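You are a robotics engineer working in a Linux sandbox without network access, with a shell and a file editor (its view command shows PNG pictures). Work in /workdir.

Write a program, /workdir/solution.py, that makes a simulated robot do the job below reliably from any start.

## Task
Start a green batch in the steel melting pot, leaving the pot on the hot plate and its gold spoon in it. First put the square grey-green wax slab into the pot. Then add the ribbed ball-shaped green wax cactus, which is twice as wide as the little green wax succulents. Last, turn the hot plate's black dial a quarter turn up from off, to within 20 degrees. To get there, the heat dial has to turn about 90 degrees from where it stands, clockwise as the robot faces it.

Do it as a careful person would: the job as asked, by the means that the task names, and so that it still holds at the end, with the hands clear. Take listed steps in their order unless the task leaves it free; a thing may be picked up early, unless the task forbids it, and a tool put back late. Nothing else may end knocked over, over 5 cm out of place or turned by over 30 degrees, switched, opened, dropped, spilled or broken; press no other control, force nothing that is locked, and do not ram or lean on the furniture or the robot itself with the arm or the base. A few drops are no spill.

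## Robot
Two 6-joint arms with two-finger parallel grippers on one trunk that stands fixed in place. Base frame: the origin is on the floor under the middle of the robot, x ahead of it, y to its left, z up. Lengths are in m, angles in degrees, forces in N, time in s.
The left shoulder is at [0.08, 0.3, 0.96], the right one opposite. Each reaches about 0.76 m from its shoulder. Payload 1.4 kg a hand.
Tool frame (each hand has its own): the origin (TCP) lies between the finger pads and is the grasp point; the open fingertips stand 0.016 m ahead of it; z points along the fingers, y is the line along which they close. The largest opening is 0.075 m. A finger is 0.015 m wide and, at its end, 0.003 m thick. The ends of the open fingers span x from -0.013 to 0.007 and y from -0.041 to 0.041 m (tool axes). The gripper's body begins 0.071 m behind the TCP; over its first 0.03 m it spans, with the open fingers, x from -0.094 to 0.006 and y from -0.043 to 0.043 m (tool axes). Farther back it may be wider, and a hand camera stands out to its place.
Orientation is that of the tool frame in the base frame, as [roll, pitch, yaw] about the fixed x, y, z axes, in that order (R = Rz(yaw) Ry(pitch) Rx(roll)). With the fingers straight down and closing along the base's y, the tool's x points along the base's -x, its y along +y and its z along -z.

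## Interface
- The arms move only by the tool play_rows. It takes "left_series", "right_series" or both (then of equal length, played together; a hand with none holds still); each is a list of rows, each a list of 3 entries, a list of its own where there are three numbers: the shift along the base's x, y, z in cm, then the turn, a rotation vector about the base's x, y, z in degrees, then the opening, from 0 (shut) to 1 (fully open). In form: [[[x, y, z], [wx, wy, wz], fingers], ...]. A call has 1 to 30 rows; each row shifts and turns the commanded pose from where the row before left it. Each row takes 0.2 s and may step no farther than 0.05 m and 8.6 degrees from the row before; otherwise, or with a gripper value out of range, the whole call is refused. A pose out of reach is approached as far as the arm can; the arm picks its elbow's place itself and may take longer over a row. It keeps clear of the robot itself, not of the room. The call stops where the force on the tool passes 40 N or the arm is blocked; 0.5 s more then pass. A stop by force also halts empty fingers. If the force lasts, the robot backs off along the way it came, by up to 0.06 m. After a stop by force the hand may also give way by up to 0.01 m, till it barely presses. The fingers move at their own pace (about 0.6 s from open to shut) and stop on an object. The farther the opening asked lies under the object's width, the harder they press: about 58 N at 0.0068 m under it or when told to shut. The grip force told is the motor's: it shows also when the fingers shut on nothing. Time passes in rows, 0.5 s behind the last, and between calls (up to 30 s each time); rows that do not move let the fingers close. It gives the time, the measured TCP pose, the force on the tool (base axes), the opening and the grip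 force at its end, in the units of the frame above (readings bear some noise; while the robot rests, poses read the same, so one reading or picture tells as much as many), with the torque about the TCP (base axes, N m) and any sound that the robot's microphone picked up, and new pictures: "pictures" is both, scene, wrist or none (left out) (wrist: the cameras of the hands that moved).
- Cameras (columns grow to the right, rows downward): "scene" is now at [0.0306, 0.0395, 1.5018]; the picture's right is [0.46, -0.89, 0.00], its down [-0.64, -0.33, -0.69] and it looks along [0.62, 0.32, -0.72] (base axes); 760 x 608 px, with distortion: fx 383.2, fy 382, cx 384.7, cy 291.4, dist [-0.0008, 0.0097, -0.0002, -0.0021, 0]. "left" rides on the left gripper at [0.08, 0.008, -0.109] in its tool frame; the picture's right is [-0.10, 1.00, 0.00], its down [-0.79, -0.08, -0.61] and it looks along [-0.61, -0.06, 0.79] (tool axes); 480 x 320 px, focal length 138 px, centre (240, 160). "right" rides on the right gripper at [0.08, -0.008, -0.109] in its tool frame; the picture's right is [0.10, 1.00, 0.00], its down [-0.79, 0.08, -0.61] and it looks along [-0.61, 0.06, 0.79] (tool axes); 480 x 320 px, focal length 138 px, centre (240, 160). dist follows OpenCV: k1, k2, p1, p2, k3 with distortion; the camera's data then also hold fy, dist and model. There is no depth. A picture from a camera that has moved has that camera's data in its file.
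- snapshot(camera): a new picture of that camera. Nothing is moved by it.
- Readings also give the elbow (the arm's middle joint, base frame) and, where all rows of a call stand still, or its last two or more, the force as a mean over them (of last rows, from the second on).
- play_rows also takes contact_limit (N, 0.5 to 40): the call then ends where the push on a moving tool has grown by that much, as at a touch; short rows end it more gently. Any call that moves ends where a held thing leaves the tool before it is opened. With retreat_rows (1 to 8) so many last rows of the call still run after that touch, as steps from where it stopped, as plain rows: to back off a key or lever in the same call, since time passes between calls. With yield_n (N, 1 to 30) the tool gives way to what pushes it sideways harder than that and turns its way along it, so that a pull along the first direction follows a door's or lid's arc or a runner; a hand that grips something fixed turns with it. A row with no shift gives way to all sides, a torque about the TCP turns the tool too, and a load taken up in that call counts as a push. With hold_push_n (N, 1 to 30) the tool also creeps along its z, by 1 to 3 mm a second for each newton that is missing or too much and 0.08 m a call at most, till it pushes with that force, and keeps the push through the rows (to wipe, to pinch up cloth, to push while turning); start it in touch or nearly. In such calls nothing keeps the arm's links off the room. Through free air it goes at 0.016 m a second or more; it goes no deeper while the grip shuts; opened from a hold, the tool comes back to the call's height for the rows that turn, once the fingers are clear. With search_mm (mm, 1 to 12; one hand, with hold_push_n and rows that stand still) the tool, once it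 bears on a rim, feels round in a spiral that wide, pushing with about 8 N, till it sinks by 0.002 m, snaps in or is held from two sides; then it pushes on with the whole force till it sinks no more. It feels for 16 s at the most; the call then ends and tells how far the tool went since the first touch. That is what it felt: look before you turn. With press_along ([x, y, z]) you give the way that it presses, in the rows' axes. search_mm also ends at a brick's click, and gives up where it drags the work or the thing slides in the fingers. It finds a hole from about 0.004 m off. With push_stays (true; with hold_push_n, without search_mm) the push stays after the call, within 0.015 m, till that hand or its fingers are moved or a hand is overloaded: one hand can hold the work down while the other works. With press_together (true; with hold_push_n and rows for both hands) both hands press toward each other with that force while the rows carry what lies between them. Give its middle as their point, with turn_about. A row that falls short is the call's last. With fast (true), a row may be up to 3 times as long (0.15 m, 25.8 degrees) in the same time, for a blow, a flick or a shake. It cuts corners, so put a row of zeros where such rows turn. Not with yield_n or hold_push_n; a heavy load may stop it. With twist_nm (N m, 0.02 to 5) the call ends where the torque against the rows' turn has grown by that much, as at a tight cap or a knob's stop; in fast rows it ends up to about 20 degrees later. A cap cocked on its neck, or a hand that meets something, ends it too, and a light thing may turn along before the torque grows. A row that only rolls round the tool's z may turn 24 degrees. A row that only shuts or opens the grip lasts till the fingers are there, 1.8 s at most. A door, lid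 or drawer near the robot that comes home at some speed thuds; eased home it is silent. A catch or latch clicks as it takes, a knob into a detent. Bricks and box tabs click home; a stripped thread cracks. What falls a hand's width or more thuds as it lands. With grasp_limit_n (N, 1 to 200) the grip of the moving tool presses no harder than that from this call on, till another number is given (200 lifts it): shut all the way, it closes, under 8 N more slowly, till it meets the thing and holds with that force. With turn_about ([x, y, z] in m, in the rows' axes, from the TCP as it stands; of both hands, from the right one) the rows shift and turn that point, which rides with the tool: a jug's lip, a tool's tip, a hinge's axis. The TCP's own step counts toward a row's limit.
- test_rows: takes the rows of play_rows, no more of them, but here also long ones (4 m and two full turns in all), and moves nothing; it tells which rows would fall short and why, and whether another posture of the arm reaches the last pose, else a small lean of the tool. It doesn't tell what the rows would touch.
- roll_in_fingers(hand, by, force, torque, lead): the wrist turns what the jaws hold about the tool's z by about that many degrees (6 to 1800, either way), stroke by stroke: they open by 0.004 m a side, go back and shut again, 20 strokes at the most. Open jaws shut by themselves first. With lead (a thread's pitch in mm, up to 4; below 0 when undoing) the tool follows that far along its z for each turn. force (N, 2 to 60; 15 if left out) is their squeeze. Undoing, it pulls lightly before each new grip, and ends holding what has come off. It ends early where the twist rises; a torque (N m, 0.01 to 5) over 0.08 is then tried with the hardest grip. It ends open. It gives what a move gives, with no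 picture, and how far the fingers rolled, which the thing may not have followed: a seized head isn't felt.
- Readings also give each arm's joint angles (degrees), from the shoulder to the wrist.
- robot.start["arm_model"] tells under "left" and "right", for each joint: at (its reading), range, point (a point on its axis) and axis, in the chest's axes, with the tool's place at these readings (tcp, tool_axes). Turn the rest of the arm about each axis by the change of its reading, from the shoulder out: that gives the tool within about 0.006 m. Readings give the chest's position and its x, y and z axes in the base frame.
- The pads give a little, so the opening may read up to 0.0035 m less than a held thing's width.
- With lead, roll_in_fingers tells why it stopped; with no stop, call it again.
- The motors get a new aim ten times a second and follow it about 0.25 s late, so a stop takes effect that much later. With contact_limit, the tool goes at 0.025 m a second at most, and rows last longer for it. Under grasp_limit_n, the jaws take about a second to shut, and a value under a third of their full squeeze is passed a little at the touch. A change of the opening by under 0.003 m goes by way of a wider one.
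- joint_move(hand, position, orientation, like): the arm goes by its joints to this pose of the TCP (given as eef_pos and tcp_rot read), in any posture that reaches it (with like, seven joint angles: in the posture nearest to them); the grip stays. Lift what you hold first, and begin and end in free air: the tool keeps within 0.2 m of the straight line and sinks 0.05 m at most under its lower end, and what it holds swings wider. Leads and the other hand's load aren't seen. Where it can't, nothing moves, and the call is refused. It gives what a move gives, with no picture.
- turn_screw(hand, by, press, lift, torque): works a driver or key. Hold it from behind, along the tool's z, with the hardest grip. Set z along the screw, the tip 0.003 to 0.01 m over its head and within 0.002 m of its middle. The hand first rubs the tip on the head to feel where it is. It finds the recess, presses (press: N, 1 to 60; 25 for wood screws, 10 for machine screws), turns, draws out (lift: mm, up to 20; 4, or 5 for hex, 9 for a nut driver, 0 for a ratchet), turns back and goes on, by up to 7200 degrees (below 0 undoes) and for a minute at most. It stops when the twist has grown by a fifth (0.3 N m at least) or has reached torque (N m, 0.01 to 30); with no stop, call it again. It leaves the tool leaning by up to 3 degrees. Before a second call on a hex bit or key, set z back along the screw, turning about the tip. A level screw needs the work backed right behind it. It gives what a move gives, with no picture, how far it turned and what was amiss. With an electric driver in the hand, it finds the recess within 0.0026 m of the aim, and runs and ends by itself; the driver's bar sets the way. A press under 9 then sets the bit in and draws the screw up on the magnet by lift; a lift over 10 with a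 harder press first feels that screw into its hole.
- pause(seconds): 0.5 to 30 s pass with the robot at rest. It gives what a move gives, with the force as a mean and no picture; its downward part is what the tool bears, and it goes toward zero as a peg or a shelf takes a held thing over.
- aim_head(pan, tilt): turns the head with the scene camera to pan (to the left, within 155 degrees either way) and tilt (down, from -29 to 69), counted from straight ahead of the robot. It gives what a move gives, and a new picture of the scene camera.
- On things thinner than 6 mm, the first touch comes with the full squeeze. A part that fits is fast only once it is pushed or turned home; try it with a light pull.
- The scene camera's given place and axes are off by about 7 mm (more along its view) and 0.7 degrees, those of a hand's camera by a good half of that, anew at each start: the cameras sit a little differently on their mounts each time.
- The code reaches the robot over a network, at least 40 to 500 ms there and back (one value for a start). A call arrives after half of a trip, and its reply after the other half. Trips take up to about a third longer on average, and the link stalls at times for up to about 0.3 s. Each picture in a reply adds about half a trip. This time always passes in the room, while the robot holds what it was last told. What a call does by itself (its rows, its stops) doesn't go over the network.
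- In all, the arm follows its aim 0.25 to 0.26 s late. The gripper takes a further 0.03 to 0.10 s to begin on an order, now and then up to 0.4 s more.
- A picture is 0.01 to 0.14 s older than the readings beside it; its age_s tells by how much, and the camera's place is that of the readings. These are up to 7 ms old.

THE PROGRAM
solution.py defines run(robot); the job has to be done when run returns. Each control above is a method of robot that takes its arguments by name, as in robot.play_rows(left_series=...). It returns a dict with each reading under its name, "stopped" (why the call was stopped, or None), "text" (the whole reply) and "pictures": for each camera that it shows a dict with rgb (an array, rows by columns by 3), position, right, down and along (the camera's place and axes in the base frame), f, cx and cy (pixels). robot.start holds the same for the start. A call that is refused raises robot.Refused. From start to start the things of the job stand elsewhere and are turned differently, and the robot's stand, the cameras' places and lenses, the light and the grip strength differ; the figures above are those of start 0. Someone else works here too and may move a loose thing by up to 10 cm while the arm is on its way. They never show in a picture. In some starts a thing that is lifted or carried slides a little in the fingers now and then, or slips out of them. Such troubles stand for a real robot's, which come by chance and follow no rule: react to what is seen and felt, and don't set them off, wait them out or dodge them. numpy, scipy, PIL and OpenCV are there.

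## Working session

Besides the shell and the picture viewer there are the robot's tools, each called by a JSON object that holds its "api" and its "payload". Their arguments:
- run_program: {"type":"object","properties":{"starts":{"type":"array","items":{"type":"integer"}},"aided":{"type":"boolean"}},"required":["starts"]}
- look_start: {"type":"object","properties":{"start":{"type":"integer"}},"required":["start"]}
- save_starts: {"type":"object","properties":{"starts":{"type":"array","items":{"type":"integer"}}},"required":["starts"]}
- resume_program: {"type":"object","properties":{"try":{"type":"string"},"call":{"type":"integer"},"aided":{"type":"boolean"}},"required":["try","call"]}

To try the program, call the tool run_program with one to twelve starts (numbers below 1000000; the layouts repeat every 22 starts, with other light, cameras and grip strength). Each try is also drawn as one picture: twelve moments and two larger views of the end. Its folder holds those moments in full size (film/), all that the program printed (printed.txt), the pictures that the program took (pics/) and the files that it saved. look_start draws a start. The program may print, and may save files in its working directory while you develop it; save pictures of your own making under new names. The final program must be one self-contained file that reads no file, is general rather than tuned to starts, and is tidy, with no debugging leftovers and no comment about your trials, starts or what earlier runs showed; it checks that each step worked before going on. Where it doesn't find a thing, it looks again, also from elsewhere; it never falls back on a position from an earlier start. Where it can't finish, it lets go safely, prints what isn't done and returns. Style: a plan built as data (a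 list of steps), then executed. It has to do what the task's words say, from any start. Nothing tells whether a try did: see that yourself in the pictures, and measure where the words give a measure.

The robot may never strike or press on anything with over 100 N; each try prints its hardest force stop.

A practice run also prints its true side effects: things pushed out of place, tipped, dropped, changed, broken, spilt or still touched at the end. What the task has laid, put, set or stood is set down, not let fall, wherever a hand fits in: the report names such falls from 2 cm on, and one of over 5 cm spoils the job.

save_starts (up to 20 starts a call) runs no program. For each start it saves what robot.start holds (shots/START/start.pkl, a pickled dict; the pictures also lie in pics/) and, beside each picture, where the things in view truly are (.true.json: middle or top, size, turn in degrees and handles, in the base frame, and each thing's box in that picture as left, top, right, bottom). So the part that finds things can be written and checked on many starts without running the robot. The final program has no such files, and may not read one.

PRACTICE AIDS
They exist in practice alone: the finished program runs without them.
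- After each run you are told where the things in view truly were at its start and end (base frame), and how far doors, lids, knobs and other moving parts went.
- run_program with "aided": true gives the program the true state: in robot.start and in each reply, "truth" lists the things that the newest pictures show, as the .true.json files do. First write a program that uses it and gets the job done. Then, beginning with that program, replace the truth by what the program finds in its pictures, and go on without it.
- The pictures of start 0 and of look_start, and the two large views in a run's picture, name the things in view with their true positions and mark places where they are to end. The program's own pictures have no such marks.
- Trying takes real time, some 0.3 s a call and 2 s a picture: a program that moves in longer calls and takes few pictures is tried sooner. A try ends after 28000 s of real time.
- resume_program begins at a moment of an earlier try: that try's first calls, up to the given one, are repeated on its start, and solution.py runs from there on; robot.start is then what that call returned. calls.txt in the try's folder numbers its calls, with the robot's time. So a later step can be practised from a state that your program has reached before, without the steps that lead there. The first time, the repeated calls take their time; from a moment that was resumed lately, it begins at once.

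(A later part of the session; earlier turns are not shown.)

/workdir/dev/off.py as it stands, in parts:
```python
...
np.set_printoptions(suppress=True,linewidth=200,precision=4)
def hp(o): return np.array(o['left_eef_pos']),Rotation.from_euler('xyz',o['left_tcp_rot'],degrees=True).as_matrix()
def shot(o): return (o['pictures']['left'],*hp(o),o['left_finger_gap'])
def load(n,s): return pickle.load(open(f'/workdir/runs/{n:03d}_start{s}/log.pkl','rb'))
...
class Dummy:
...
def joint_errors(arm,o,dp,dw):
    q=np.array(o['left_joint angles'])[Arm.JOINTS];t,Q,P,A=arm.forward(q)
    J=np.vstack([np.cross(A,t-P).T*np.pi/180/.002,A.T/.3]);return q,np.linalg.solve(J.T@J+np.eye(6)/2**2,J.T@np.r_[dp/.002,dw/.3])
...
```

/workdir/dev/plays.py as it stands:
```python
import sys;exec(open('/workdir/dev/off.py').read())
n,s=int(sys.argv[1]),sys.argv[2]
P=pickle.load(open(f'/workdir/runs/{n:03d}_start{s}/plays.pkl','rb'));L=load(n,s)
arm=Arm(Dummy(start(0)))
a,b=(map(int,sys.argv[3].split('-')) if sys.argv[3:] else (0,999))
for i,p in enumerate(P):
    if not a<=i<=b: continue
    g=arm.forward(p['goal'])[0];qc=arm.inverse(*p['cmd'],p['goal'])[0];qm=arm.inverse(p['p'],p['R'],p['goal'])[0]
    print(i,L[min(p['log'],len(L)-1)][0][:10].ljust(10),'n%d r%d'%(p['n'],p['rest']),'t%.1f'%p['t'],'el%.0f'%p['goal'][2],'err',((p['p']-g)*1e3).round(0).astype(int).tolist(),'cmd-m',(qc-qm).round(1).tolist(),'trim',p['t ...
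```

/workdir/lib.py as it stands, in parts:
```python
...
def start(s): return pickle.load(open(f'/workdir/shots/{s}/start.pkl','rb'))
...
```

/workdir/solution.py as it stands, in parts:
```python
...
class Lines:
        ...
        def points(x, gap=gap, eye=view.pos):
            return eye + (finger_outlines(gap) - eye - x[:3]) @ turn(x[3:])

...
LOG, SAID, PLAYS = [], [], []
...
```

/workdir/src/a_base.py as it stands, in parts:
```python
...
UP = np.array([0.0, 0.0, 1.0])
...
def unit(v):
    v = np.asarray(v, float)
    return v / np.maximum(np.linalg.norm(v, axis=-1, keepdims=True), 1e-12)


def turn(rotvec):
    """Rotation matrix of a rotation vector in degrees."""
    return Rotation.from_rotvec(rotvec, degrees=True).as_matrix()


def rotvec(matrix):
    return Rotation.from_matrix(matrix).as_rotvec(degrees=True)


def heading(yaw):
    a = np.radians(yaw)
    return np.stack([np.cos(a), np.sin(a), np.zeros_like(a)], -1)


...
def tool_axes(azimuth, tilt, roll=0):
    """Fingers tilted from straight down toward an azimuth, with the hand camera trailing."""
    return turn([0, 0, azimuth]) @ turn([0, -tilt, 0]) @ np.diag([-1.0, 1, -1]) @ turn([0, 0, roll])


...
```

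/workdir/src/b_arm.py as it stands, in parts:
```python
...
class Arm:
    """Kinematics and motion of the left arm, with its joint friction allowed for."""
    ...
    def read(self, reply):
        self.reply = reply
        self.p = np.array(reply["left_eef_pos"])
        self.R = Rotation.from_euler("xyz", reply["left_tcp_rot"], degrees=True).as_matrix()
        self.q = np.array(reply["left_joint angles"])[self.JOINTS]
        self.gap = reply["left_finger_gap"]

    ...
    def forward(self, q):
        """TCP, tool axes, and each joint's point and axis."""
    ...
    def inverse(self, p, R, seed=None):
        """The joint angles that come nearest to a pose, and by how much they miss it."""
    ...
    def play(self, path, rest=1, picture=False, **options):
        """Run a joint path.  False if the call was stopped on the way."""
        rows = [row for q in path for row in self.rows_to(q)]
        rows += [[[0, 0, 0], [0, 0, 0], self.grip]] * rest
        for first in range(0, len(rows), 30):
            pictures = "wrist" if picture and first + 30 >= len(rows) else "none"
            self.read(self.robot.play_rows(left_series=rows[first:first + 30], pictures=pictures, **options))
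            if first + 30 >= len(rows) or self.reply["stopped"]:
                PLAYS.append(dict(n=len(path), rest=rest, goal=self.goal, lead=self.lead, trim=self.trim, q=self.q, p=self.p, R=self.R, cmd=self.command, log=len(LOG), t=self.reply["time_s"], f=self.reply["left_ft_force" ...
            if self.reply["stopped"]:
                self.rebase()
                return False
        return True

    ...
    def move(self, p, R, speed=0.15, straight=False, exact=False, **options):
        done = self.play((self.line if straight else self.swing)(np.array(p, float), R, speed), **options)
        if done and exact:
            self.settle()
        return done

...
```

```bash
cd /workdir; python dev/plays.py 14 17 15-64
```

```text
15 shut       n0 r2 t31.5 el94 err [1, 2, 2] cmd-m [-0.0, 1.4, 0.4, -1.5, -1.0, 0.3] trim [0.1, 0.7, 0.4, -0.8, -0.1, 0.1]
16 shut       n0 r5 t33.0 el94 err [1, 2, 2] cmd-m [-0.0, 1.4, 0.4, -1.6, -0.9, 0.2] trim [0.1, 0.7, 0.4, -0.8, -0.1, 0.1]
17 lifted     n3 r0 t34.2 el93 err [-1, 0, -8] cmd-m [0.2, -1.3, -0.0, 0.2, 0.2, 0.2] trim [0.1, 0.7, 0.4, -0.8, -0.1, 0.1]
18 lifted     n5 r1 t36.0 el85 err [-1, 1, -8] cmd-m [-0.0, -0.5, -1.1, 0.8, 0.0, 0.3] trim [0.1, 0.7, 0.4, -0.8, -0.1, 0.1]
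19 over wax s n4 r0 t37.7 el70 err [1, 0, -4] cmd-m [-0.1, -0.4, -0.3, -0.1, 0.1, 0.2] trim [0.1, 0.7, 0.4, -0.8, -0.1, 0.1]
20 over wax s n11 r2 t40.8 el40 err [1, -3, -8] cmd-m [-0.3, 0.3, 0.1, -1.0, 0.1, -0.5] trim [0.1, 0.7, 0.4, -0.8, -0.1, 0.1]
21 down 0.040 n5 r1 t45.8 el34 err [0, -2, -14] cmd-m [0.2, 0.1, -0.3, -0.3, 0.5, 0.4] trim [0.1, 0.7, 0.4, -0.8, -0.1, 0.1]
22 down 0.040 n1 r1 t46.7 el34 err [1, -1, -8] cmd-m [0.1, -2.6, 1.9, -1.5, 0.5, 0.3] trim [0.0, -0.2, 0.3, -0.6, 0.1, 0.1]
23 down 0.040 n1 r1 t47.7 el34 err [-2, -1, -2] cmd-m [0.0, -0.6, -1.2, 0.2, 0.3, 0.2] trim [-0.0, -1.4, 1.7, -1.5, 0.1, 0.0]
24 down 0.040 n1 r1 t48.8 el34 err [3, 0, 3] cmd-m [0.0, -1.7, 3.0, -1.9, 0.3, 0.1] trim [-0.0, -0.4, -0.6, -0.1, 0.0, 0.0]
25 down 0.040 n1 r1 t49.9 el34 err [-4, 1, -3] cmd-m [0.1, -1.1, -0.3, -0.8, 0.1, 0.0] trim [-0.0, -1.8, 2.0, -1.6, 0.1, -0.0]
26 down 0.012 n3 r1 t51.6 el36 err [-3, 0, 3] cmd-m [-0.1, 0.5, -0.1, -0.8, -0.1, -0.5] trim [-0.0, -1.8, 2.0, -1.6, 0.1, -0.0]
27 down 0.012 n1 r1 t52.6 el36 err [3, -1, 5] cmd-m [-0.0, -0.9, 2.2, -1.4, 0.2, -0.5] trim [0.0, -0.6, 0.2, -0.8, 0.2, -0.1]
28 down 0.012 n1 r1 t53.5 el36 err [-1, 0, -6] cmd-m [0.0, -1.2, 0.3, -0.4, 0.3, -0.5] trim [0.1, -1.3, 1.9, -1.5, 0.3, -0.2]
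29 down 0.012 n1 r1 t54.5 el36 err [0, -1, -2] cmd-m [-0.0, -1.4, 0.9, -0.9, 0.4, -0.6] trim [0.1, -1.0, 0.4, -0.5, 0.3, -0.2]
30 down -0.02 n5 r1 t56.5 el24 err [-4, 1, -12] cmd-m [-0.0, -2.3, 0.6, -2.4, 0.3, -0.1] trim [0.1, -1.0, 0.4, -0.5, 0.3, -0.2]
31 down -0.02 n1 r1 t57.4 el24 err [6, 0, 17] cmd-m [0.0, -2.9, 1.2, -3.2, 0.2, 0.3] trim [0.1, -2.0, 0.7, -2.0, 0.3, 0.1]
32 down -0.02 n1 r1 t58.4 el24 err [8, 0, 32] cmd-m [0.0, 1.4, -2.5, 2.0, 0.1, 0.4] trim [0.1, -2.0, 0.9, -2.0, 0.2, 0.1]
33 down -0.02 n1 r1 t59.4 el24 err [-7, -2, -33] cmd-m [-0.1, -2.9, 0.0, -1.5, -0.1, -0.0] trim [0.1, 0.8, -1.6, 1.0, 0.2, 0.2]
34 down -0.02 n1 r1 t60.5 el24 err [14, 1, 56] cmd-m [-0.0, -0.2, 0.0, -0.5, -0.1, -0.3] trim [0.0, -2.0, -1.4, -0.7, 0.1, -0.1]
35 bottom     n4 r1 t62.3 el25 err [0, 0, -2] cmd-m [0.3, -3.2, 0.0, -2.7, 0.5, 0.4] trim [0.0, -2.0, -1.4, -0.7, 0.1, -0.1]
36 released   n0 r2 t63.6 el25 err [10, 0, 34] cmd-m [0.2, -0.3, 0.0, -0.7, 0.2, 0.1] trim [0.0, -2.0, -1.4, -0.7, 0.1, -0.1]
37 released   n0 r3 t64.7 el25 err [10, 0, 34] cmd-m [0.2, -0.4, 0.0, -0.7, 0.1, 0.1] trim [0.0, -2.0, -1.4, -0.7, 0.1, -0.1]
38 check wax  n11 r0 t67.6 el26 err [4, 0, 40] cmd-m [0.2, -1.9, 0.6, -1.7, 0.3, -0.3] trim [0.0, -2.0, -1.4, -0.7, 0.1, -0.1]
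39 check wax  n5 r2 t69.6 el34 err [4, -1, 47] cmd-m [-0.3, 0.9, -0.2, 1.4, -0.6, -0.7] trim [0.0, -2.0, -1.4, -0.7, 0.1, -0.1]
40 pick wax c n0 r2 t71.3 el34 err [2, -1, 36] cmd-m [-0.2, -0.0, 0.2, -0.0, -0.4, -0.7] trim [0.0, -2.0, -1.4, -0.7, 0.1, -0.1]
41 pick wax c n14 r0 t74.7 el87 err [6, 5, 17] cmd-m [-0.3, -1.3, 0.4, 0.2, -0.7, -0.4] trim [0.0, -2.0, -1.4, -0.7, 0.1, -0.1]
42 pick wax c n4 r2 t76.4 el99 err [11, 9, 22] cmd-m [-0.1, 0.1, 1.4, -0.9, -0.2, -0.2] trim [0.0, -2.0, -1.4, -0.7, 0.1, -0.1]
43 pick wax c n6 r1 t78.7 el95 err [12, 10, 26] cmd-m [0.3, 0.9, -0.1, -1.2, 0.4, 0.7] trim [0.0, -2.0, -1.4, -0.7, 0.1, -0.1]
44 pick wax c n1 r1 t79.7 el95 err [6, 2, 6] cmd-m [0.1, 0.5, 1.1, -1.0, 0.2, 0.0] trim [0.1, -0.4, -0.1, -0.8, 0.1, 0.3]
45 pick wax c n1 r1 t80.6 el95 err [1, 0, 1] cmd-m [-0.1, 0.6, 0.6, -0.4, -0.1, -0.4] trim [-0.0, -0.2, 0.4, -0.7, -0.1, -0.1]
46 open       n5 r1 t82.7 el90 err [1, 0, 3] cmd-m [0.1, 0.9, -0.6, -0.6, 0.1, -0.3] trim [-0.0, -0.2, 0.4, -0.7, -0.1, -0.1]
47 open       n1 r1 t83.7 el90 err [0, 0, 3] cmd-m [-0.0, 1.2, -0.6, -0.1, -0.1, -0.1] trim [-0.1, 0.2, 0.1, -0.4, -0.2, -0.0]
48 open       n1 r1 t84.6 el90 err [0, 0, 3] cmd-m [-0.2, 1.2, -0.3, -0.5, -0.4, 0.0] trim [-0.1, 0.4, -0.1, -0.3, -0.3, 0.0]
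49 open       n1 r1 t85.6 el90 err [0, 1, 3] cmd-m [-0.1, 1.4, 0.2, -1.3, -0.5, 0.1] trim [-0.2, 0.6, 0.1, -0.6, -0.4, 0.1]
50 open       n1 r1 t86.5 el90 err [0, 0, 3] cmd-m [-0.1, 1.5, 0.7, -1.8, -0.6, 0.2] trim [-0.1, 0.7, 0.3, -1.0, -0.4, 0.1]
51 shut       n0 r2 t88.4 el90 err [2, 2, 3] cmd-m [-0.0, 1.4, 0.6, -1.1, -0.5, 0.2] trim [-0.1, 0.7, 0.3, -1.0, -0.4, 0.1]
52 shut       n0 r5 t90.0 el90 err [2, 2, 3] cmd-m [-0.0, 1.4, 0.6, -1.1, -0.5, 0.2] trim [-0.1, 0.7, 0.3, -1.0, -0.4, 0.1]
53 lifted     n3 r0 t91.2 el89 err [-3, -1, -11] cmd-m [-0.2, -1.3, -0.3, 0.1, -0.7, -0.2] trim [-0.1, 0.7, 0.3, -1.0, -0.4, 0.1]
54 lifted     n5 r1 t93.0 el97 err [-3, -4, -9] cmd-m [-0.3, -0.7, -0.0, -0.1, -0.5, -0.6] trim [-0.1, 0.7, 0.3, -1.0, -0.4, 0.1]
55 over wax c n5 r0 t94.8 el80 err [1, 1, -8] cmd-m [-0.0, -0.9, -0.5, 0.2, -0.5, 0.0] trim [-0.1, 0.7, 0.3, -1.0, -0.4, 0.1]
56 over wax c n13 r2 t98.6 el35 err [6, -1, -13] cmd-m [0.0, -2.0, 3.5, -2.2, 0.3, 0.2] trim [-0.1, 0.7, 0.3, -1.0, -0.4, 0.1]
57 over wax c n2 r2 t100.5 el39 err [0, -1, -17] cmd-m [-0.3, -0.7, -0.9, 0.2, -0.5, -0.5] trim [-0.1, 0.7, 0.3, -1.0, -0.4, 0.1]
58 down 0.040 n9 r1 t109.5 el27 err [-4, 0, -28] cmd-m [0.3, -1.5, 0.7, -1.8, 0.6, 0.4] trim [-0.1, 0.7, 0.3, -1.0, -0.4, 0.1]
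59 down 0.040 n1 r1 t110.5 el27 err [6, -1, 21] cmd-m [0.2, -0.9, 2.3, -1.0, 0.3, 0.2] trim [0.0, -1.3, 0.9, -1.7, 0.1, 0.1]
60 down 0.040 n1 r1 t111.4 el27 err [-2, 0, 1] cmd-m [0.1, 0.9, 0.1, 0.2, 0.0, 0.0] trim [0.0, -0.6, 1.7, -1.0, 0.0, 0.0]
61 down 0.040 n1 r1 t112.4 el27 err [-3, 0, -23] cmd-m [0.1, -3.2, 2.8, -3.4, -0.3, -0.2] trim [-0.0, 0.2, 0.2, -0.4, -0.1, -0.1]
62 down 0.040 n1 r1 t113.4 el27 err [3, 0, 18] cmd-m [0.1, -1.0, 2.2, -1.4, -0.1, -0.2] trim [-0.0, -2.0, 2.0, -2.0, -0.2, -0.1]
63 down 0.012 n4 r1 t115.2 el33 err [-3, 1, 6] cmd-m [-0.1, 1.0, -1.1, -0.6, 0.3, -0.4] trim [-0.0, -2.0, 2.0, -2.0, -0.2, -0.1]
64 down 0.012 n1 r1 t116.2 el33 err [3, -1, 2] cmd-m [0.0, -1.6, 2.9, -2.1, 0.3, -0.2] trim [0.1, -0.3, -0.5, -0.8, -0.1, -0.1]
```

```bash
cd /workdir; python - <<'E'
import sys;exec(open('/workdir/dev/off.py').read())
import os
for n,s in ((14,4),(14,17)):
    P=pickle.load(open(f'/workdir/runs/{n:03d}_start{s}/plays.pkl','rb'))
    arm=Arm(Dummy(start(s)))
    D=np.array([np.r_[(arm.forward(p['q'])[0]-p['p'])*1e3,rotvec(arm.forward(p['q'])[1]@p['R'].T)] for p in P])
    print(D.mean(0),D.std(0))
    D=np.array([np.r_[(arm.forward(p['goal']+p['lead']+p['trim'])[0]-p['cmd'][0])*1e3] for p in P]);print(np.abs(D).max())
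    for i,p in enumerate(P):
        if 19<=i<=40: print(i,'n',p['n'],p['rest'],'el %.1f'%p['goal'][2],'cmd-q',(p['goal']+p['lead']+p['trim']-p['q']).round(1),'cmd-p',((p['cmd'][0]-p['p'])*1e3).round(1), rotvec(p['cmd'][1]@p['R'].T).round(1))
E
```

```text
[0.0769 0.1898 0.0687 0.0117 0.0392 0.0411] [0.221  0.305  0.3744 0.044  0.0546 0.0555]
0.0
19 n 12 2 el 37.7 cmd-q [ 0.   0.5 -1.   0.1 -0.4  0.2] cmd-p [ 1.8 -1.7  0.8] [-0.4 -0.1 -0.2]
20 n 5 1 el 38.7 cmd-q [ 0.3  0.5 -0.2 -0.6  0.3 -0.2] cmd-p [ 1.8 -1.9 -2.1] [ 0.2 -0.3 -0.1]
21 n 1 1 el 38.7 cmd-q [ 0.3  0.4  0.1 -0.4  0.1  0. ] cmd-p [ 0.5 -3.2 -4.2] [ 0.1  0.1 -0.2]
22 n 1 1 el 38.7 cmd-q [ 0.2  0.2  0.4 -0.7  0.1  0.1] cmd-p [ 0.4 -2.4 -2.8] [-0.1 -0.  -0.1]
23 n 1 1 el 38.7 cmd-q [ 0.1 -0.2  0.4 -1.  -0.1  0.1] cmd-p [ 1.2 -2.   1.9] [-0.3 -0.6 -0.2]
24 n 1 1 el 38.7 cmd-q [ 0.  -0.4  0.3 -0.7 -0.2  0.1] cmd-p [ 1.  -1.6  4.2] [-0.3 -0.7 -0.2]
25 n 3 1 el 36.9 cmd-q [ 0.4  1.  -1.4  0.3  0.2 -0.2] cmd-p [ 1.7 -3.4 -1.2] [ 0.3 -0.1 -0.2]
26 n 1 1 el 36.9 cmd-q [ 0.3  0.3 -0.3  0.   0.2 -0.3] cmd-p [ 0.3 -1.9 -1.9] [ 0.4  0.1 -0.1]
27 n 4 1 el 36.1 cmd-q [ 0.1  0.8 -0.6 -0.  -0.1 -0.1] cmd-p [ 1.1 -0.8 -4.7] [ 0.1  0.2 -0.2]
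28 n 1 1 el 36.1 cmd-q [ 0.   0.3 -0.4  0.3  0.2 -0. ] cmd-p [ 0.  0. -1.] [0.2 0.2 0.2]
29 n 1 1 el 36.1 cmd-q [-0.  -0.5 -1.   0.4  0.1 -0.1] cmd-p [ 2.2  0.2 11.7] [-0.2 -1.1  0. ]
30 n 1 1 el 36.1 cmd-q [-0.  -0.5  0.9 -1.  -0.1 -0.2] cmd-p [ 1.3 -0.2  2.1] [ 0.  -0.6 -0.2]
31 n 1 1 el 36.1 cmd-q [-0.  -0.4 -0.4 -0.3 -0.1 -0.4] cmd-p [3.  0.5 8.4] [-0.  -1.2 -0.2]
32 n 4 1 el 40.7 cmd-q [-0.1 -0.5  0.6 -0.6 -0.5 -0.2] cmd-p [ 0.5 -0.4  2.9] [-0.2 -0.4 -0.5]
33 n 0 2 el 40.7 cmd-q [ 0.  -0.4  0.4  0.  -0.4 -0.2] cmd-p [-0.9 -0.2  2.1] [ 0.   0.1 -0.4]
34 n 0 3 el 40.7 cmd-q [ 0.  -0.4  0.4  0.  -0.4 -0.2] cmd-p [-1.  -0.2  2. ] [ 0.   0.1 -0.4]
35 n 6 0 el 34.2 cmd-q [-0.1 -1.3  0.5 -0.2  0.2 -0. ] cmd-p [ 0.2  1.8 12.5] [-0.  -1.   0.3]
36 n 4 2 el 25.1 cmd-q [ 0.   0.4 -2.1  1.1 -0.2 -0.2] cmd-p [0.  0.  7.6] [-0.1 -0.5 -0.2]
37 n 0 2 el 25.1 cmd-q [ 0.   1.   0.2  0.1 -0.2 -0.2] cmd-p [  0.1  -0.3 -11.8] [ 0.4  1.2 -0.3]
38 n 23 0 el 114.5 cmd-q [-0.2 -0.   0.  -0.7  0.2  0.2] cmd-p [1.6 2.6 1. ] [ 0.3 -0.5  0.5]
39 n 4 2 el 126.4 cmd-q [-0.4  0.4 -0.1  0.4  0.1 -0. ] cmd-p [-2.2  2.1 -2.2] [-0.1  0.7  0.4]
40 n 4 1 el 124.8 cmd-q [-0.3  0.1 -0.3  0.  -0.2 -0.3] cmd-p [1.  1.9 0.9] [-0.1 -0.1 -0.1]
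[ 0.0699 -0.0306  0.1964  0.0072 -0.0395 -0.0632] [0.2186 0.2863 0.3628 0.0437 0.0524 0.0526]
0.0
19 n 4 0 el 70.2 cmd-q [-0.  -0.4 -0.3 -0.1  0.1  0.2] cmd-p [1.9 0.  3.5] [-0.1 -0.8  0.2]
20 n 11 2 el 40.5 cmd-q [-0.4  0.3  0.1 -1.   0.2 -0.5] cmd-p [ 2.8  4.6 -1.4] [ 0.5 -0.5  0.1]
21 n 5 1 el 33.7 cmd-q [ 0.2  0.2 -0.5 -0.   0.4  0.4] cmd-p [ 1.5 -0.8  2.1] [ 0.1 -0.6  0.4]
22 n 1 1 el 33.7 cmd-q [ 0.1 -2.5  1.6 -1.3  0.4  0.3] cmd-p [ 0.6  0.1 19.7] [ 0.1 -2.3  0.4]
23 n 1 1 el 33.7 cmd-q [-0.  -0.5 -1.3  0.4  0.4  0.2] cmd-p [ 2.2  0.5 14.2] [ 0.1 -1.6  0.3]
24 n 1 1 el 33.7 cmd-q [ 0.  -1.9  3.3 -2.   0.3  0.2] cmd-p [-1.   0.5  3. ] [ 0.1 -0.6  0.3]
25 n 1 1 el 33.7 cmd-q [ 0.1 -1.1 -0.4 -0.7  0.1  0.1] cmd-p [ 3.6 -0.7 17.1] [ 0.  -2.3  0. ]
26 n 3 1 el 36.5 cmd-q [-0.1  0.4 -0.  -0.7 -0.  -0.4] cmd-p [ 2.3  1.3 -2.6] [ 0.3 -0.3 -0.2]
27 n 1 1 el 36.5 cmd-q [-0.  -0.8  1.8 -1.2  0.2 -0.4] cmd-p [-1.1  1.2 -0.9] [ 0.5 -0.  -0.1]
28 n 1 1 el 36.5 cmd-q [ 0.  -1.2  0.3 -0.4  0.5 -0.5] cmd-p [ 0.8  1.3 12.2] [ 0.6 -1.1 -0. ]
29 n 1 1 el 36.5 cmd-q [ 0.  -1.3  0.4 -0.5  0.5 -0.5] cmd-p [ 0.9  1.8 12.6] [ 0.7 -1.3 -0. ]
30 n 5 1 el 24.4 cmd-q [-0.  -2.7  3.1 -2.9  0.3 -0.1] cmd-p [ 4.8  1.2 17.5] [ 0.3 -2.6  0.1]
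31 n 1 1 el 24.4 cmd-q [ 0.  -4.1  6.1 -4.3  0.1  0.3] cmd-p [ 3.1 -0.1 15.8] [-0.1 -2.5  0.2]
32 n 1 1 el 24.4 cmd-q [ 0.   1.5 -2.7  2.1  0.1  0.5] cmd-p [-1.  -0.4 -4. ] [-0.2  0.8  0.3]
33 n 1 1 el 24.4 cmd-q [-0.1 -3.7  2.7 -2.4 -0.   0.1] cmd-p [ 6.7  0.7 28.9] [-0.  -3.4 -0. ]
34 n 1 1 el 24.4 cmd-q [-0.  -2.2  6.6 -2.7 -0.  -0.3] cmd-p [ -4.2   0.4 -13.2] [ 0.2  1.7 -0.2]
35 n 4 1 el 24.6 cmd-q [ 0.3 -4.5  4.7 -4.1  0.5  0.4] cmd-p [ 7.5 -2.  28.7] [ 0.1 -4.   0.4]
36 n 0 2 el 24.6 cmd-q [ 0.2 -1.8  4.8 -2.2  0.2  0.1] cmd-p [-2.6 -1.5 -7.4] [0.1 0.8 0. ]
37 n 0 3 el 24.6 cmd-q [ 0.2 -1.8  4.9 -2.3  0.2  0.1] cmd-p [-2.5 -1.5 -7.3] [ 0.   0.8 -0. ]
38 n 11 0 el 26.3 cmd-q [ 0.2 -3.5  6.3 -3.4  0.3 -0.2] cmd-p [-1.8 -1.   4.9] [ 0.3 -0.5 -0.1]
39 n 5 2 el 34.4 cmd-q [-0.3  1.  -0.4  1.5 -0.5 -0.6] cmd-p [ -3.1   1.8 -11.9] [ 0.1  2.  -0.6]
40 n 0 2 el 34.4 cmd-q [-0.2 -0.   0.2  0.1 -0.3 -0.6] cmd-p [-0.6  2.1 -1.5] [ 0.3  0.2 -0.5]
```

```bash
cd /workdir; cat > /tmp/exp.py <<'E'
def run(robot):
    import pickle
    arm=Arm(robot);out=[]
    arm.move([0.45,0.2,1.05],tool_axes(-15,40))
    arm.FRICTION=np.zeros(6)
    for el in (27,38,55):
        R=tool_axes(-25,55)
        r=0.6
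        while arm.inverse(arm.points[1]*[1,1,0]+r*heading(-25)+1.0*UP,R)[0][2]>el: r+=0.0005
        p=arm.points[1]*[1,1,0]+r*heading(-25)+1.0*UP
        arm.move(p+0.04*UP-0.03*heading(-25),R)
        def rec(tag): out.append((el,tag,arm.goal-arm.q,(arm.command[0]-arm.p)@turn([0,0,-25]),arm.reply['time_s']))
        arm.move(p,R,straight=True,speed=0.04);rec('arrive')
        for _ in range(2): arm.play([],rest=1);rec('rest')
        for name,d,n in (('down',-0.003*UP,2),('up',0.003*UP,7),('down',-0.003*UP,5),('in',-0.002*heading(-25),4),('out',0.002*heading(-25),4)):
            for _ in range(n):
                p=p+d;arm.move(p,R,straight=True);rec(name)
            arm.play([],rest=1);rec('rest')
    arm.move([0.45,0.2,1.05],tool_axes(-15,40))
    pickle.dump(out,open('out.pkl','wb'))
PLAYS=[];LOG=[]
E
cat src/a_base.py src/b_arm.py /tmp/exp.py > solution.py
```

```text
(no output)
```

{"api": "run_program", "payload": {"starts": [17], "aided": true}}

```text
start 17: the program ran to its end; ended at 100 s after 95 calls; force stops 0; side effects: none; picture: runs/015_start17/film.png
truly, at the start (base frame, m): grey-green wax slab middle [0.381, 0.185, 0.759], turned 169.0 degrees; steel melting pot middle [0.667, 0.345, 0.849], turned -1.0 degrees; green wax cactus middle [0.44, 0.589, 0.764], turned -37.0 degrees; heat dial middle [0.645, 0.244, 0.778], turned to 0.0 degrees (shut 0.0, open 252.0); flat daisy mould middle [0.519, 0.362, 0.755], turned -32.0 degrees; small flower mould middle [0.543, 0.284, 0.756], turned -20.0 degrees; gloves box middle [0.555, -0.316, 0.752], turned -34.0 degrees; dye chips box middle [0.596, -0.353, 0.791], turned -56.0 degrees; cactus mould middle [0.584, 0.247, 0.769], turned -45.0 degrees; pointed wax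 succulent middle [0.531, 0.462, 0.758], turned -45.0 degrees; rose-shaped wax succulent middle [0.508, 0.484, 0.759], turned -45.0 degrees; lime wax heart middle [0.501, 0.526, 0.81], turned -156.0 degrees; plump-leaved wax succulent middle [0.562, 0.452, 0.757], turned -45.0 degrees; sage wax heart middle [0.546, 0.501, 0.803], turned 144.0 degrees; lime wax heart middle [0.514, 0.521, 0.803], turned 122.0 degrees; sage wax heart middle [0.557, 0.494, 0.801], turned -144.0 degrees
truly, at the end (base frame, m): grey-green wax slab middle [0.381, 0.185, 0.759], turned 169.0 degrees; steel melting pot middle [0.667, 0.345, 0.849], turned -1.0 degrees; green wax cactus middle [0.44, 0.589, 0.764], turned -37.0 degrees; heat dial middle [0.645, 0.244, 0.778], turned to 0.0 degrees (shut 0.0, open 252.0); gloves box middle [0.555, -0.316, 0.752], turned -34.0 degrees; dye chips box middle [0.596, -0.353, 0.791], turned -56.0 degrees; white tissue middle [0.586, -0.061, 0.794], its own corners [[0.549, -0.086, 0.772], [0.582, -0.103, 0.779], [0.629, -0.04, 0.784], [0.599, -0.03, 0.763]], 47% lying open; cactus mould middle [0.584, 0.247, 0.769], turned -45.0 degrees; power strip middle [0.654, -0.124, 0.767], turned -62.0 degrees; cotton wicks box middle [0.649, -0.133, 0.737], turned -37.0 degrees; small flower mould middle [0.543, 0.284, 0.756], turned -20.0 degrees; hot plate plug middle [0.675, -0.099, 0.794], turned -62.0 degrees; blue pen cap middle [0.472, -0.327, 0.538], turned -98.0 degrees; flat daisy mould middle [0.519, 0.362, 0.755], turned -32.0 degrees; red pen cap middle [0.536, -0.272, 0.538], turned 120.0 degrees; long gold spoon middle [0.742, 0.329, 0.864], turned -45.0 degrees
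truly, parts that move: heat dial turns from 0 (shut) to 252 (open) degrees: 0 at the start, 0 to 0 on the way, 0 at the end; red power switch turns from -11 (shut) to 11 (open) degrees: 11 at the start, 11 to 11 on the way, 11 at the end
```

```bash
cd /workdir; cat src/[a-y]_*.py > solution.py; python - <<'E'
import pickle,numpy as np
np.set_printoptions(suppress=True,linewidth=200)
for el,tag,dq,dp,t in pickle.load(open('runs/015_start17/out.pkl','rb')): print(el,tag.ljust(6),dq[1:4].round(1),(dp[[0,2]]*1e3).round(1))
E
```

```text
27 arrive [ 0.7  0.1 -0.3] [ 1.1 -7.9]
27 rest   [ 0.7 -0.4 -0.3] [ 2.1 -3.9]
27 rest   [ 0.7 -0.5 -0.3] [ 2.1 -3.9]
27 down   [ 1.3 -2.8  1.2] [2.3 1.9]
27 down   [ 1.7 -2.6  1. ] [ 3.  -2.3]
27 rest   [ 1.7 -2.6  1. ] [ 2.9 -2.4]
27 up     [ 0.7 -0.6  0.5] [-0.2 -5.2]
27 up     [-0.2  0.7 -0.4] [-0.3 -2.3]
27 up     [-1.3  1.1 -0.8] [-0.4  9.6]
27 up     [-0.8  0.6 -0.5] [0.3 5.9]
27 up     [-0.1  0.  -0.1] [0.2 0.7]
27 up     [ 0.6 -1.2  0.8] [ 0.2 -0.2]
27 up     [-1.   1.9 -0.8] [-0.7  0.8]
27 rest   [-1.   1.9 -0.8] [-0.7  0.8]
27 down   [ 0.  -0.3 -0.2] [1.5 3.3]
27 down   [-3.   5.7 -3.4] [0.4 3.4]
27 down   [ 0.3 -0.5  0.7] [-1.3 -1.9]
27 down   [ 0.8 -1.9  0.7] [1.7 3.2]
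27 down   [ 0.3 -0.2 -0. ] [ 0.8 -2. ]
27 rest   [ 0.3  0.2 -0. ] [-0.  -5.1]
27 in     [ 0.8 -0.8  0.5] [ 1.  -3.8]
27 in     [ 0.2  1.2 -0.4] [-0.7 -8.6]
27 in     [0.5 0.5 0. ] [-0.6 -8. ]
27 in     [ 0.1  0.8 -0.1] [-1.2 -7.3]
27 rest   [ 0.1  0.8 -0.1] [-1.2 -7.3]
27 out    [-0.2  1.6 -0.5] [-1.9 -6.9]
27 out    [ 0.1  1.1 -0.5] [-0.5 -6.8]
27 out    [-1.1  2.8 -1.6] [-0.4 -3.1]
27 out    [-2.7  4.  -2.8] [0.2 9.3]
27 rest   [-2.7  3.4 -2.4] [-0.2 11.9]
38 arrive [ 0.9 -0.1 -0.6] [ 3.1 -6.4]
38 rest   [ 0.9 -0.1 -0.6] [ 3.1 -6.4]
38 rest   [ 0.9 -0.1 -0.6] [ 3.1 -6.3]
38 down   [ 0.8  0.3 -0.3] [ 1.1 -8.7]
38 down   [ 0.8 -0.1 -0.2] [ 1.5 -7.7]
38 rest   [ 0.8 -0.1 -0.2] [ 1.5 -7.7]
38 up     [ 1.  -0.9  0.5] [ 1.2 -4.8]
38 up     [0.3 0.2 0.1] [-0.  -4.3]
38 up     [ 0.4 -0.5  0.4] [ 0.4 -1. ]
38 up     [ 0.1  0.1 -0. ] [ 0.1 -1.7]
38 up     [ 0.3 -0.9  0.3] [0.9 2.3]
38 up     [-0.6  1.6 -0.8] [-1.  -2.9]
38 up     [-0.8  1.5 -0.4] [-1.8 -0.4]
38 rest   [-0.8  1.5 -0.4] [-1.8 -0.3]
38 down   [-0.5  0.2 -0.3] [0.1 4.6]
38 down   [-0.5  1.  -0.8] [0.3 1.5]
38 down   [-0.5  1.5 -1.1] [ 0.3 -1.8]
38 down   [ 0.1  0.8 -0.6] [ 0.2 -4.2]
38 down   [-0.3  2.1 -1.3] [-0.1 -7.4]
38 rest   [-0.3  2.1 -1.3] [-0.1 -7.4]
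38 in     [-0.3  0.5 -0.3] [-0.5 -0.2]
38 in     [-0.7  0.5 -0.3] [-0.8  4.4]
38 in     [-0.9  0.8 -0.4] [-1.2  6.4]
38 in     [-1.   0.6 -0.5] [-0.5  8.4]
38 rest   [-1.   0.6 -0.5] [-0.5  8.4]
38 out    [-0.6  0.1 -0.3] [0.5 6.8]
38 out    [-0.3  1.1 -0.8] [-0.1 -1.5]
38 out    [ 0.1  0.5 -0.5] [ 0.5 -3.2]
38 out    [ 0.1  0.6 -0.3] [ 0.1 -4.7]
38 rest   [ 0.1  0.6 -0.3] [ 0.  -4.7]
55 arrive [ 1.  -1.  -0.5] [ 4.9 -1.4]
55 rest   [ 1.  -1.  -0.5] [ 4.9 -1.4]
55 rest   [ 1.  -1.  -0.5] [ 4.9 -1.4]
55 down   [ 1.  -0.3 -0.4] [ 2.8 -6.4]
55 down   [ 0.9  0.2 -0.3] [ 1.1 -9.4]
55 rest   [ 0.9  0.2 -0.3] [ 1.1 -9.3]
55 up     [ 0.6 -0.3  0. ] [ 1.1 -3.3]
55 up     [ 0.6 -0.3  0.3] [ 0.2 -4.2]
55 up     [ 0.6 -0.2  0.2] [ 0.2 -4.7]
55 up     [ 0.5 -0.1  0.2] [ 0.2 -4.6]
55 up     [ 0.5 -0.   0.2] [ 0.2 -4.5]
55 up     [0.4 0.1 0.1] [-0.1 -5.6]
55 up     [ 0.4  0.1 -0. ] [ 0.3 -4.4]
55 rest   [0.4 0.1 0.1] [ 0.3 -4.7]
55 down   [ 0.5  0.5 -0.5] [ 0.6 -7.5]
55 down   [ 0.4  0.8 -0.7] [ 0.8 -7.2]
55 down   [ 0.4  0.8 -0.8] [ 1.1 -6.9]
55 down   [ 0.3  1.3 -1.1] [ 0.1 -9. ]
55 down   [ 0.5  0.  -0.3] [ 1.5 -3.4]
55 rest   [ 0.5  0.  -0.3] [ 1.5 -3.4]
55 in     [-0.2  0.9 -0.7] [-0.6 -2.6]
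55 in     [-0.7  1.  -0.8] [-1.   1.9]
55 in     [-1.   0.7 -0.6] [-0.7  6.8]
55 in     [-0.9  0.5 -0.6] [0.3 7.5]
55 rest   [-0.9  0.5 -0.6] [0.3 7.5]
55 out    [-0.4 -0.4 -0.3] [2.1 7.5]
55 out    [ 0.2 -0.6 -0.1] [1.8 2.8]
55 out    [ 0.5 -0.2  0.1] [ 1.  -3.9]
55 out    [ 0.4  0.1 -0. ] [-0.1 -4.8]
55 rest   [ 0.4  0.1 -0. ] [-0.1 -4.8]
```

```bash
cd /workdir; cat > dev/simarm.py <<'E'
import sys;exec(open('/workdir/dev/off.py').read())
class Sim:
    def __init__(s,seed):
        s.rng=r=np.random.default_rng(seed);s.start=ST;s.k=Arm(Dummy(ST));s.k.limits[2,0]=15
        s.f=np.array([.2,.72,.62,.38,.35,.3])*r.uniform(.65,1.4,6);s.sag=np.array([0,-.1,-.05,0,0,0])+r.normal(0,.08,6)
        s.q=s.k.q.copy();s.aim=s.q.copy();s.p,s.R=s.k.p+r.normal(0,.0004,3),s.k.R;s.calls=0;s.low=9
    def play_rows(s,left_series,**k):
        s.calls+=1
        for d,w,g in left_series:
            if np.abs(d).max()+np.abs(w).max()<1e-9: continue
            s.p=s.p+np.array(d)/100;s.R=turn(w)@s.R
            out=unit(s.k.forward(s.aim)[2][3]-s.k.points[1])
            s.aim=s.k.inverse(s.p+out*s.rng.normal(0,.0006),s.R,s.aim)[0]
            e=s.aim-s.sag-s.q;mv=np.abs(e)>s.f
            s.q=np.where(mv,s.aim-s.sag-np.sign(e)*s.f*s.rng.uniform(.55,1,6),s.q)
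            s.low=min(s.low,s.k.forward(s.q)[0][2])
        p,R=s.k.forward(s.q)[:2];q=np.zeros(7);q[Arm.JOINTS]=s.q
        return {'left_eef_pos':p,'left_tcp_rot':Rotation.from_matrix(R).as_euler('xyz',degrees=True),'left_joint angles':q,'left_finger_gap':.05,'stopped':None,'time_s':0,'left_ft_force':0}
ST=start(0)
def trial(A,seed,el):
    sim=Sim(seed);arm=A(sim);r=np.random.default_rng(seed+1000);az=r.uniform(-10,20)
    if el<60:
        R=tool_axes(az,r.uniform(44,58));d=.6;z=.875
        while sim.k.inverse(arm.points[1]*[1,1,0]+d*heading(az)+(z+.025)*UP,R)[0][2]>el: d+=.002
        p=arm.points[1]*[1,1,0]+(d-.002)*heading(az)+z*UP;steps=[(p+h*UP-b*heading(az),.05) for h,b in ((.085,.01),(.055,.004),(.022,0),(0,0))]
        arm.move(p+.11*UP-.04*heading(az),R)
    else:
        R=tool_axes(az+(50 if el>100 else 0),28 if el>100 else 0);p=arm.points[1]*[1,1,0]+r.uniform(.3,.45)*heading(az+(30 if el>100 else -20))+.765*UP
        steps=[(p-.045*R[:,2],.08),(p,.05)];arm.move(p-.12*R[:,2],R)
    c=sim.calls;E=[]
    for t,v in steps:
        t=t+r.normal(0,.002,3);sim.low=9;arm.move(t,R,speed=v,straight=True,exact=True);E.append(np.r_[arm.p-t,sim.low-t[2]])
    return np.array(E)*1e3,sim.calls-c
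def report(A,name,els=(36,42,50,80,120),n=40):
    for el in els:
        T=[trial(A,s,el) for s in range(n)];E=np.array([t[0] for t in T])
        print(name,el,'calls %.1f'%np.mean([t[1] for t in T]),'last z rms %.1f max %.1f'%(np.sqrt((E[:,-1,2]**2).mean()),np.abs(E[:,-1,2]).max()),'xy rms %.1f max %.1f'%(np.sqrt((E[:,-1,:2]**2).sum(1).mean()),np.linalg.norm(E[:,-1,:2],axis=1).max()),'dip mean %.1f max %.1f'%(E[:,-1,3].mean(),E[:,-1,3].min()),'all z rms %.1f'%np.sqrt((E[:,:,2]**2).mean()))
E
cat > /tmp/t.py <<'E'
exec(open('/workdir/dev/simarm.py').read())
report(Arm,'old',(28,36,50,80,120),25)
class N(Arm):
    def settle(self,**k): pass
report(N,'none',(28,36,50,80,120),25)
def make(gl,gt,damp,tol,tries):
    class B(Arm):
        def settle(self):
            for _ in range(tries):
                p,R,points,axes=self.forward(self.goal)
                if np.linalg.norm(p-self.p)<tol: break
                J=np.vstack([np.cross(axes,p-points).T,0.1*axes.T])
                miss=np.r_[p-self.p,0.1*np.radians(rotvec(R@self.R.T))]
                short=np.degrees(np.linalg.solve(J.T@J+damp**2*np.eye(6),J.T@miss))
                self.lead=np.clip(self.lead+gl*short,-self.FRICTION,self.FRICTION)
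                self.trim=self.trim+gt*short
                self.play([self.goal])
    return B
for a in ((1,.7,.08,.003,3),(0,1,.08,.003,3),(2,.7,.08,.003,3),(1,1,.15,.003,3)):
    report(make(*a),str(a),(28,36,50,80,120),25)
E
time python /tmp/t.py
```

```text
old 28 calls 14.3 last z rms 2.1 max 4.7 xy rms 1.0 max 1.6 dip mean -2.6 max -11.2 all z rms 27.9
old 36 calls 11.4 last z rms 2.5 max 6.1 xy rms 1.3 max 3.0 dip mean -3.0 max -12.3 all z rms 10.2
old 50 calls 10.3 last z rms 1.1 max 2.8 xy rms 0.9 max 2.3 dip mean -1.4 max -6.4 all z rms 1.7
old 80 calls 4.0 last z rms 0.9 max 3.1 xy rms 1.3 max 4.1 dip mean -0.5 max -3.2 all z rms 1.0
old 120 calls 3.6 last z rms 1.3 max 4.5 xy rms 1.2 max 3.3 dip mean -0.9 max -3.2 all z rms 1.1
none 28 calls 4.0 last z rms 3.6 max 10.3 xy rms 1.6 max 2.8 dip mean -1.0 max -6.1 all z rms 28.6
none 36 calls 4.0 last z rms 2.9 max 6.8 xy rms 1.6 max 3.2 dip mean -1.4 max -6.8 all z rms 10.9
none 50 calls 4.0 last z rms 3.0 max 8.1 xy rms 1.7 max 2.9 dip mean -1.6 max -8.1 all z rms 2.9
none 80 calls 2.0 last z rms 1.6 max 4.4 xy rms 1.9 max 4.4 dip mean -1.1 max -4.4 all z rms 1.6
none 120 calls 2.0 last z rms 1.5 max 3.1 xy rms 1.8 max 3.5 dip mean -0.6 max -3.1 all z rms 1.5
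(1, 0.7, 0.08, 0.003, 3) 28 calls 8.1 last z rms 2.7 max 7.7 xy rms 1.1 max 2.2 dip mean -1.7 max -7.7 all z rms 29.1
(1, 0.7, 0.08, 0.003, 3) 36 calls 7.5 last z rms 1.7 max 3.9 xy rms 1.0 max 2.3 dip mean -0.9 max -5.8 all z rms 10.5
(1, 0.7, 0.08, 0.003, 3) 50 calls 7.0 last z rms 1.5 max 2.6 xy rms 1.1 max 1.9 dip mean -0.9 max -5.4 all z rms 1.5
(1, 0.7, 0.08, 0.003, 3) 80 calls 2.6 last z rms 1.4 max 3.6 xy rms 1.6 max 2.7 dip mean -0.6 max -4.7 all z rms 1.4
(1, 0.7, 0.08, 0.003, 3) 120 calls 2.4 last z rms 1.1 max 1.9 xy rms 1.4 max 2.7 dip mean -0.5 max -3.0 all z rms 1.2
(0, 1, 0.08, 0.003, 3) 28 calls 9.4 last z rms 2.1 max 5.0 xy rms 1.1 max 2.4 dip mean -3.5 max -9.9 all z rms 29.2
(0, 1, 0.08, 0.003, 3) 36 calls 8.6 last z rms 2.4 max 6.5 xy rms 1.2 max 2.5 dip mean -2.0 max -6.7 all z rms 10.8
(0, 1, 0.08, 0.003, 3) 50 calls 8.2 last z rms 1.9 max 5.0 xy rms 1.1 max 2.6 dip mean -1.9 max -10.2 all z rms 2.0
(0, 1, 0.08, 0.003, 3) 80 calls 2.9 last z rms 1.0 max 2.0 xy rms 1.5 max 2.7 dip mean -0.7 max -4.8 all z rms 1.3
(0, 1, 0.08, 0.003, 3) 120 calls 2.4 last z rms 1.1 max 2.0 xy rms 1.5 max 2.7 dip mean -0.5 max -3.9 all z rms 1.1
(2, 0.7, 0.08, 0.003, 3) 28 calls 8.6 last z rms 1.7 max 4.0 xy rms 1.1 max 2.5 dip mean -1.4 max -10.0 all z rms 28.9
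(2, 0.7, 0.08, 0.003, 3) 36 calls 7.4 last z rms 1.9 max 5.7 xy rms 0.9 max 1.6 dip mean -1.4 max -6.6 all z rms 11.1
(2, 0.7, 0.08, 0.003, 3) 50 calls 7.4 last z rms 1.4 max 2.7 xy rms 1.1 max 2.3 dip mean -1.5 max -6.1 all z rms 1.7
(2, 0.7, 0.08, 0.003, 3) 80 calls 2.4 last z rms 1.0 max 2.0 xy rms 1.3 max 2.4 dip mean -0.7 max -4.4 all z rms 1.2
(2, 0.7, 0.08, 0.003, 3) 120 calls 2.3 last z rms 1.1 max 1.9 xy rms 1.4 max 2.7 dip mean -0.5 max -3.0 all z rms 1.1
(1, 1, 0.15, 0.003, 3) 28 calls 8.6 last z rms 2.0 max 6.3 xy rms 0.9 max 1.6 dip mean -2.0 max -8.5 all z rms 29.1
(1, 1, 0.15, 0.003, 3) 36 calls 8.2 last z rms 2.2 max 6.1 xy rms 1.1 max 1.8 dip mean -1.7 max -6.1 all z rms 11.0
(1, 1, 0.15, 0.003, 3) 50 calls 7.3 last z rms 2.4 max 7.0 xy rms 1.2 max 2.5 dip mean -1.3 max -7.0 all z rms 1.8
(1, 1, 0.15, 0.003, 3) 80 calls 2.6 last z rms 1.3 max 3.3 xy rms 1.5 max 2.4 dip mean -0.5 max -4.4 all z rms 1.3
(1, 1, 0.15, 0.003, 3) 120 calls 2.4 last z rms 1.2 max 2.1 xy rms 1.4 max 2.7 dip mean -0.5 max -3.5 all z rms 1.2
real	1m18.296s
user	1m15.647s
sys	0m0.275s
```

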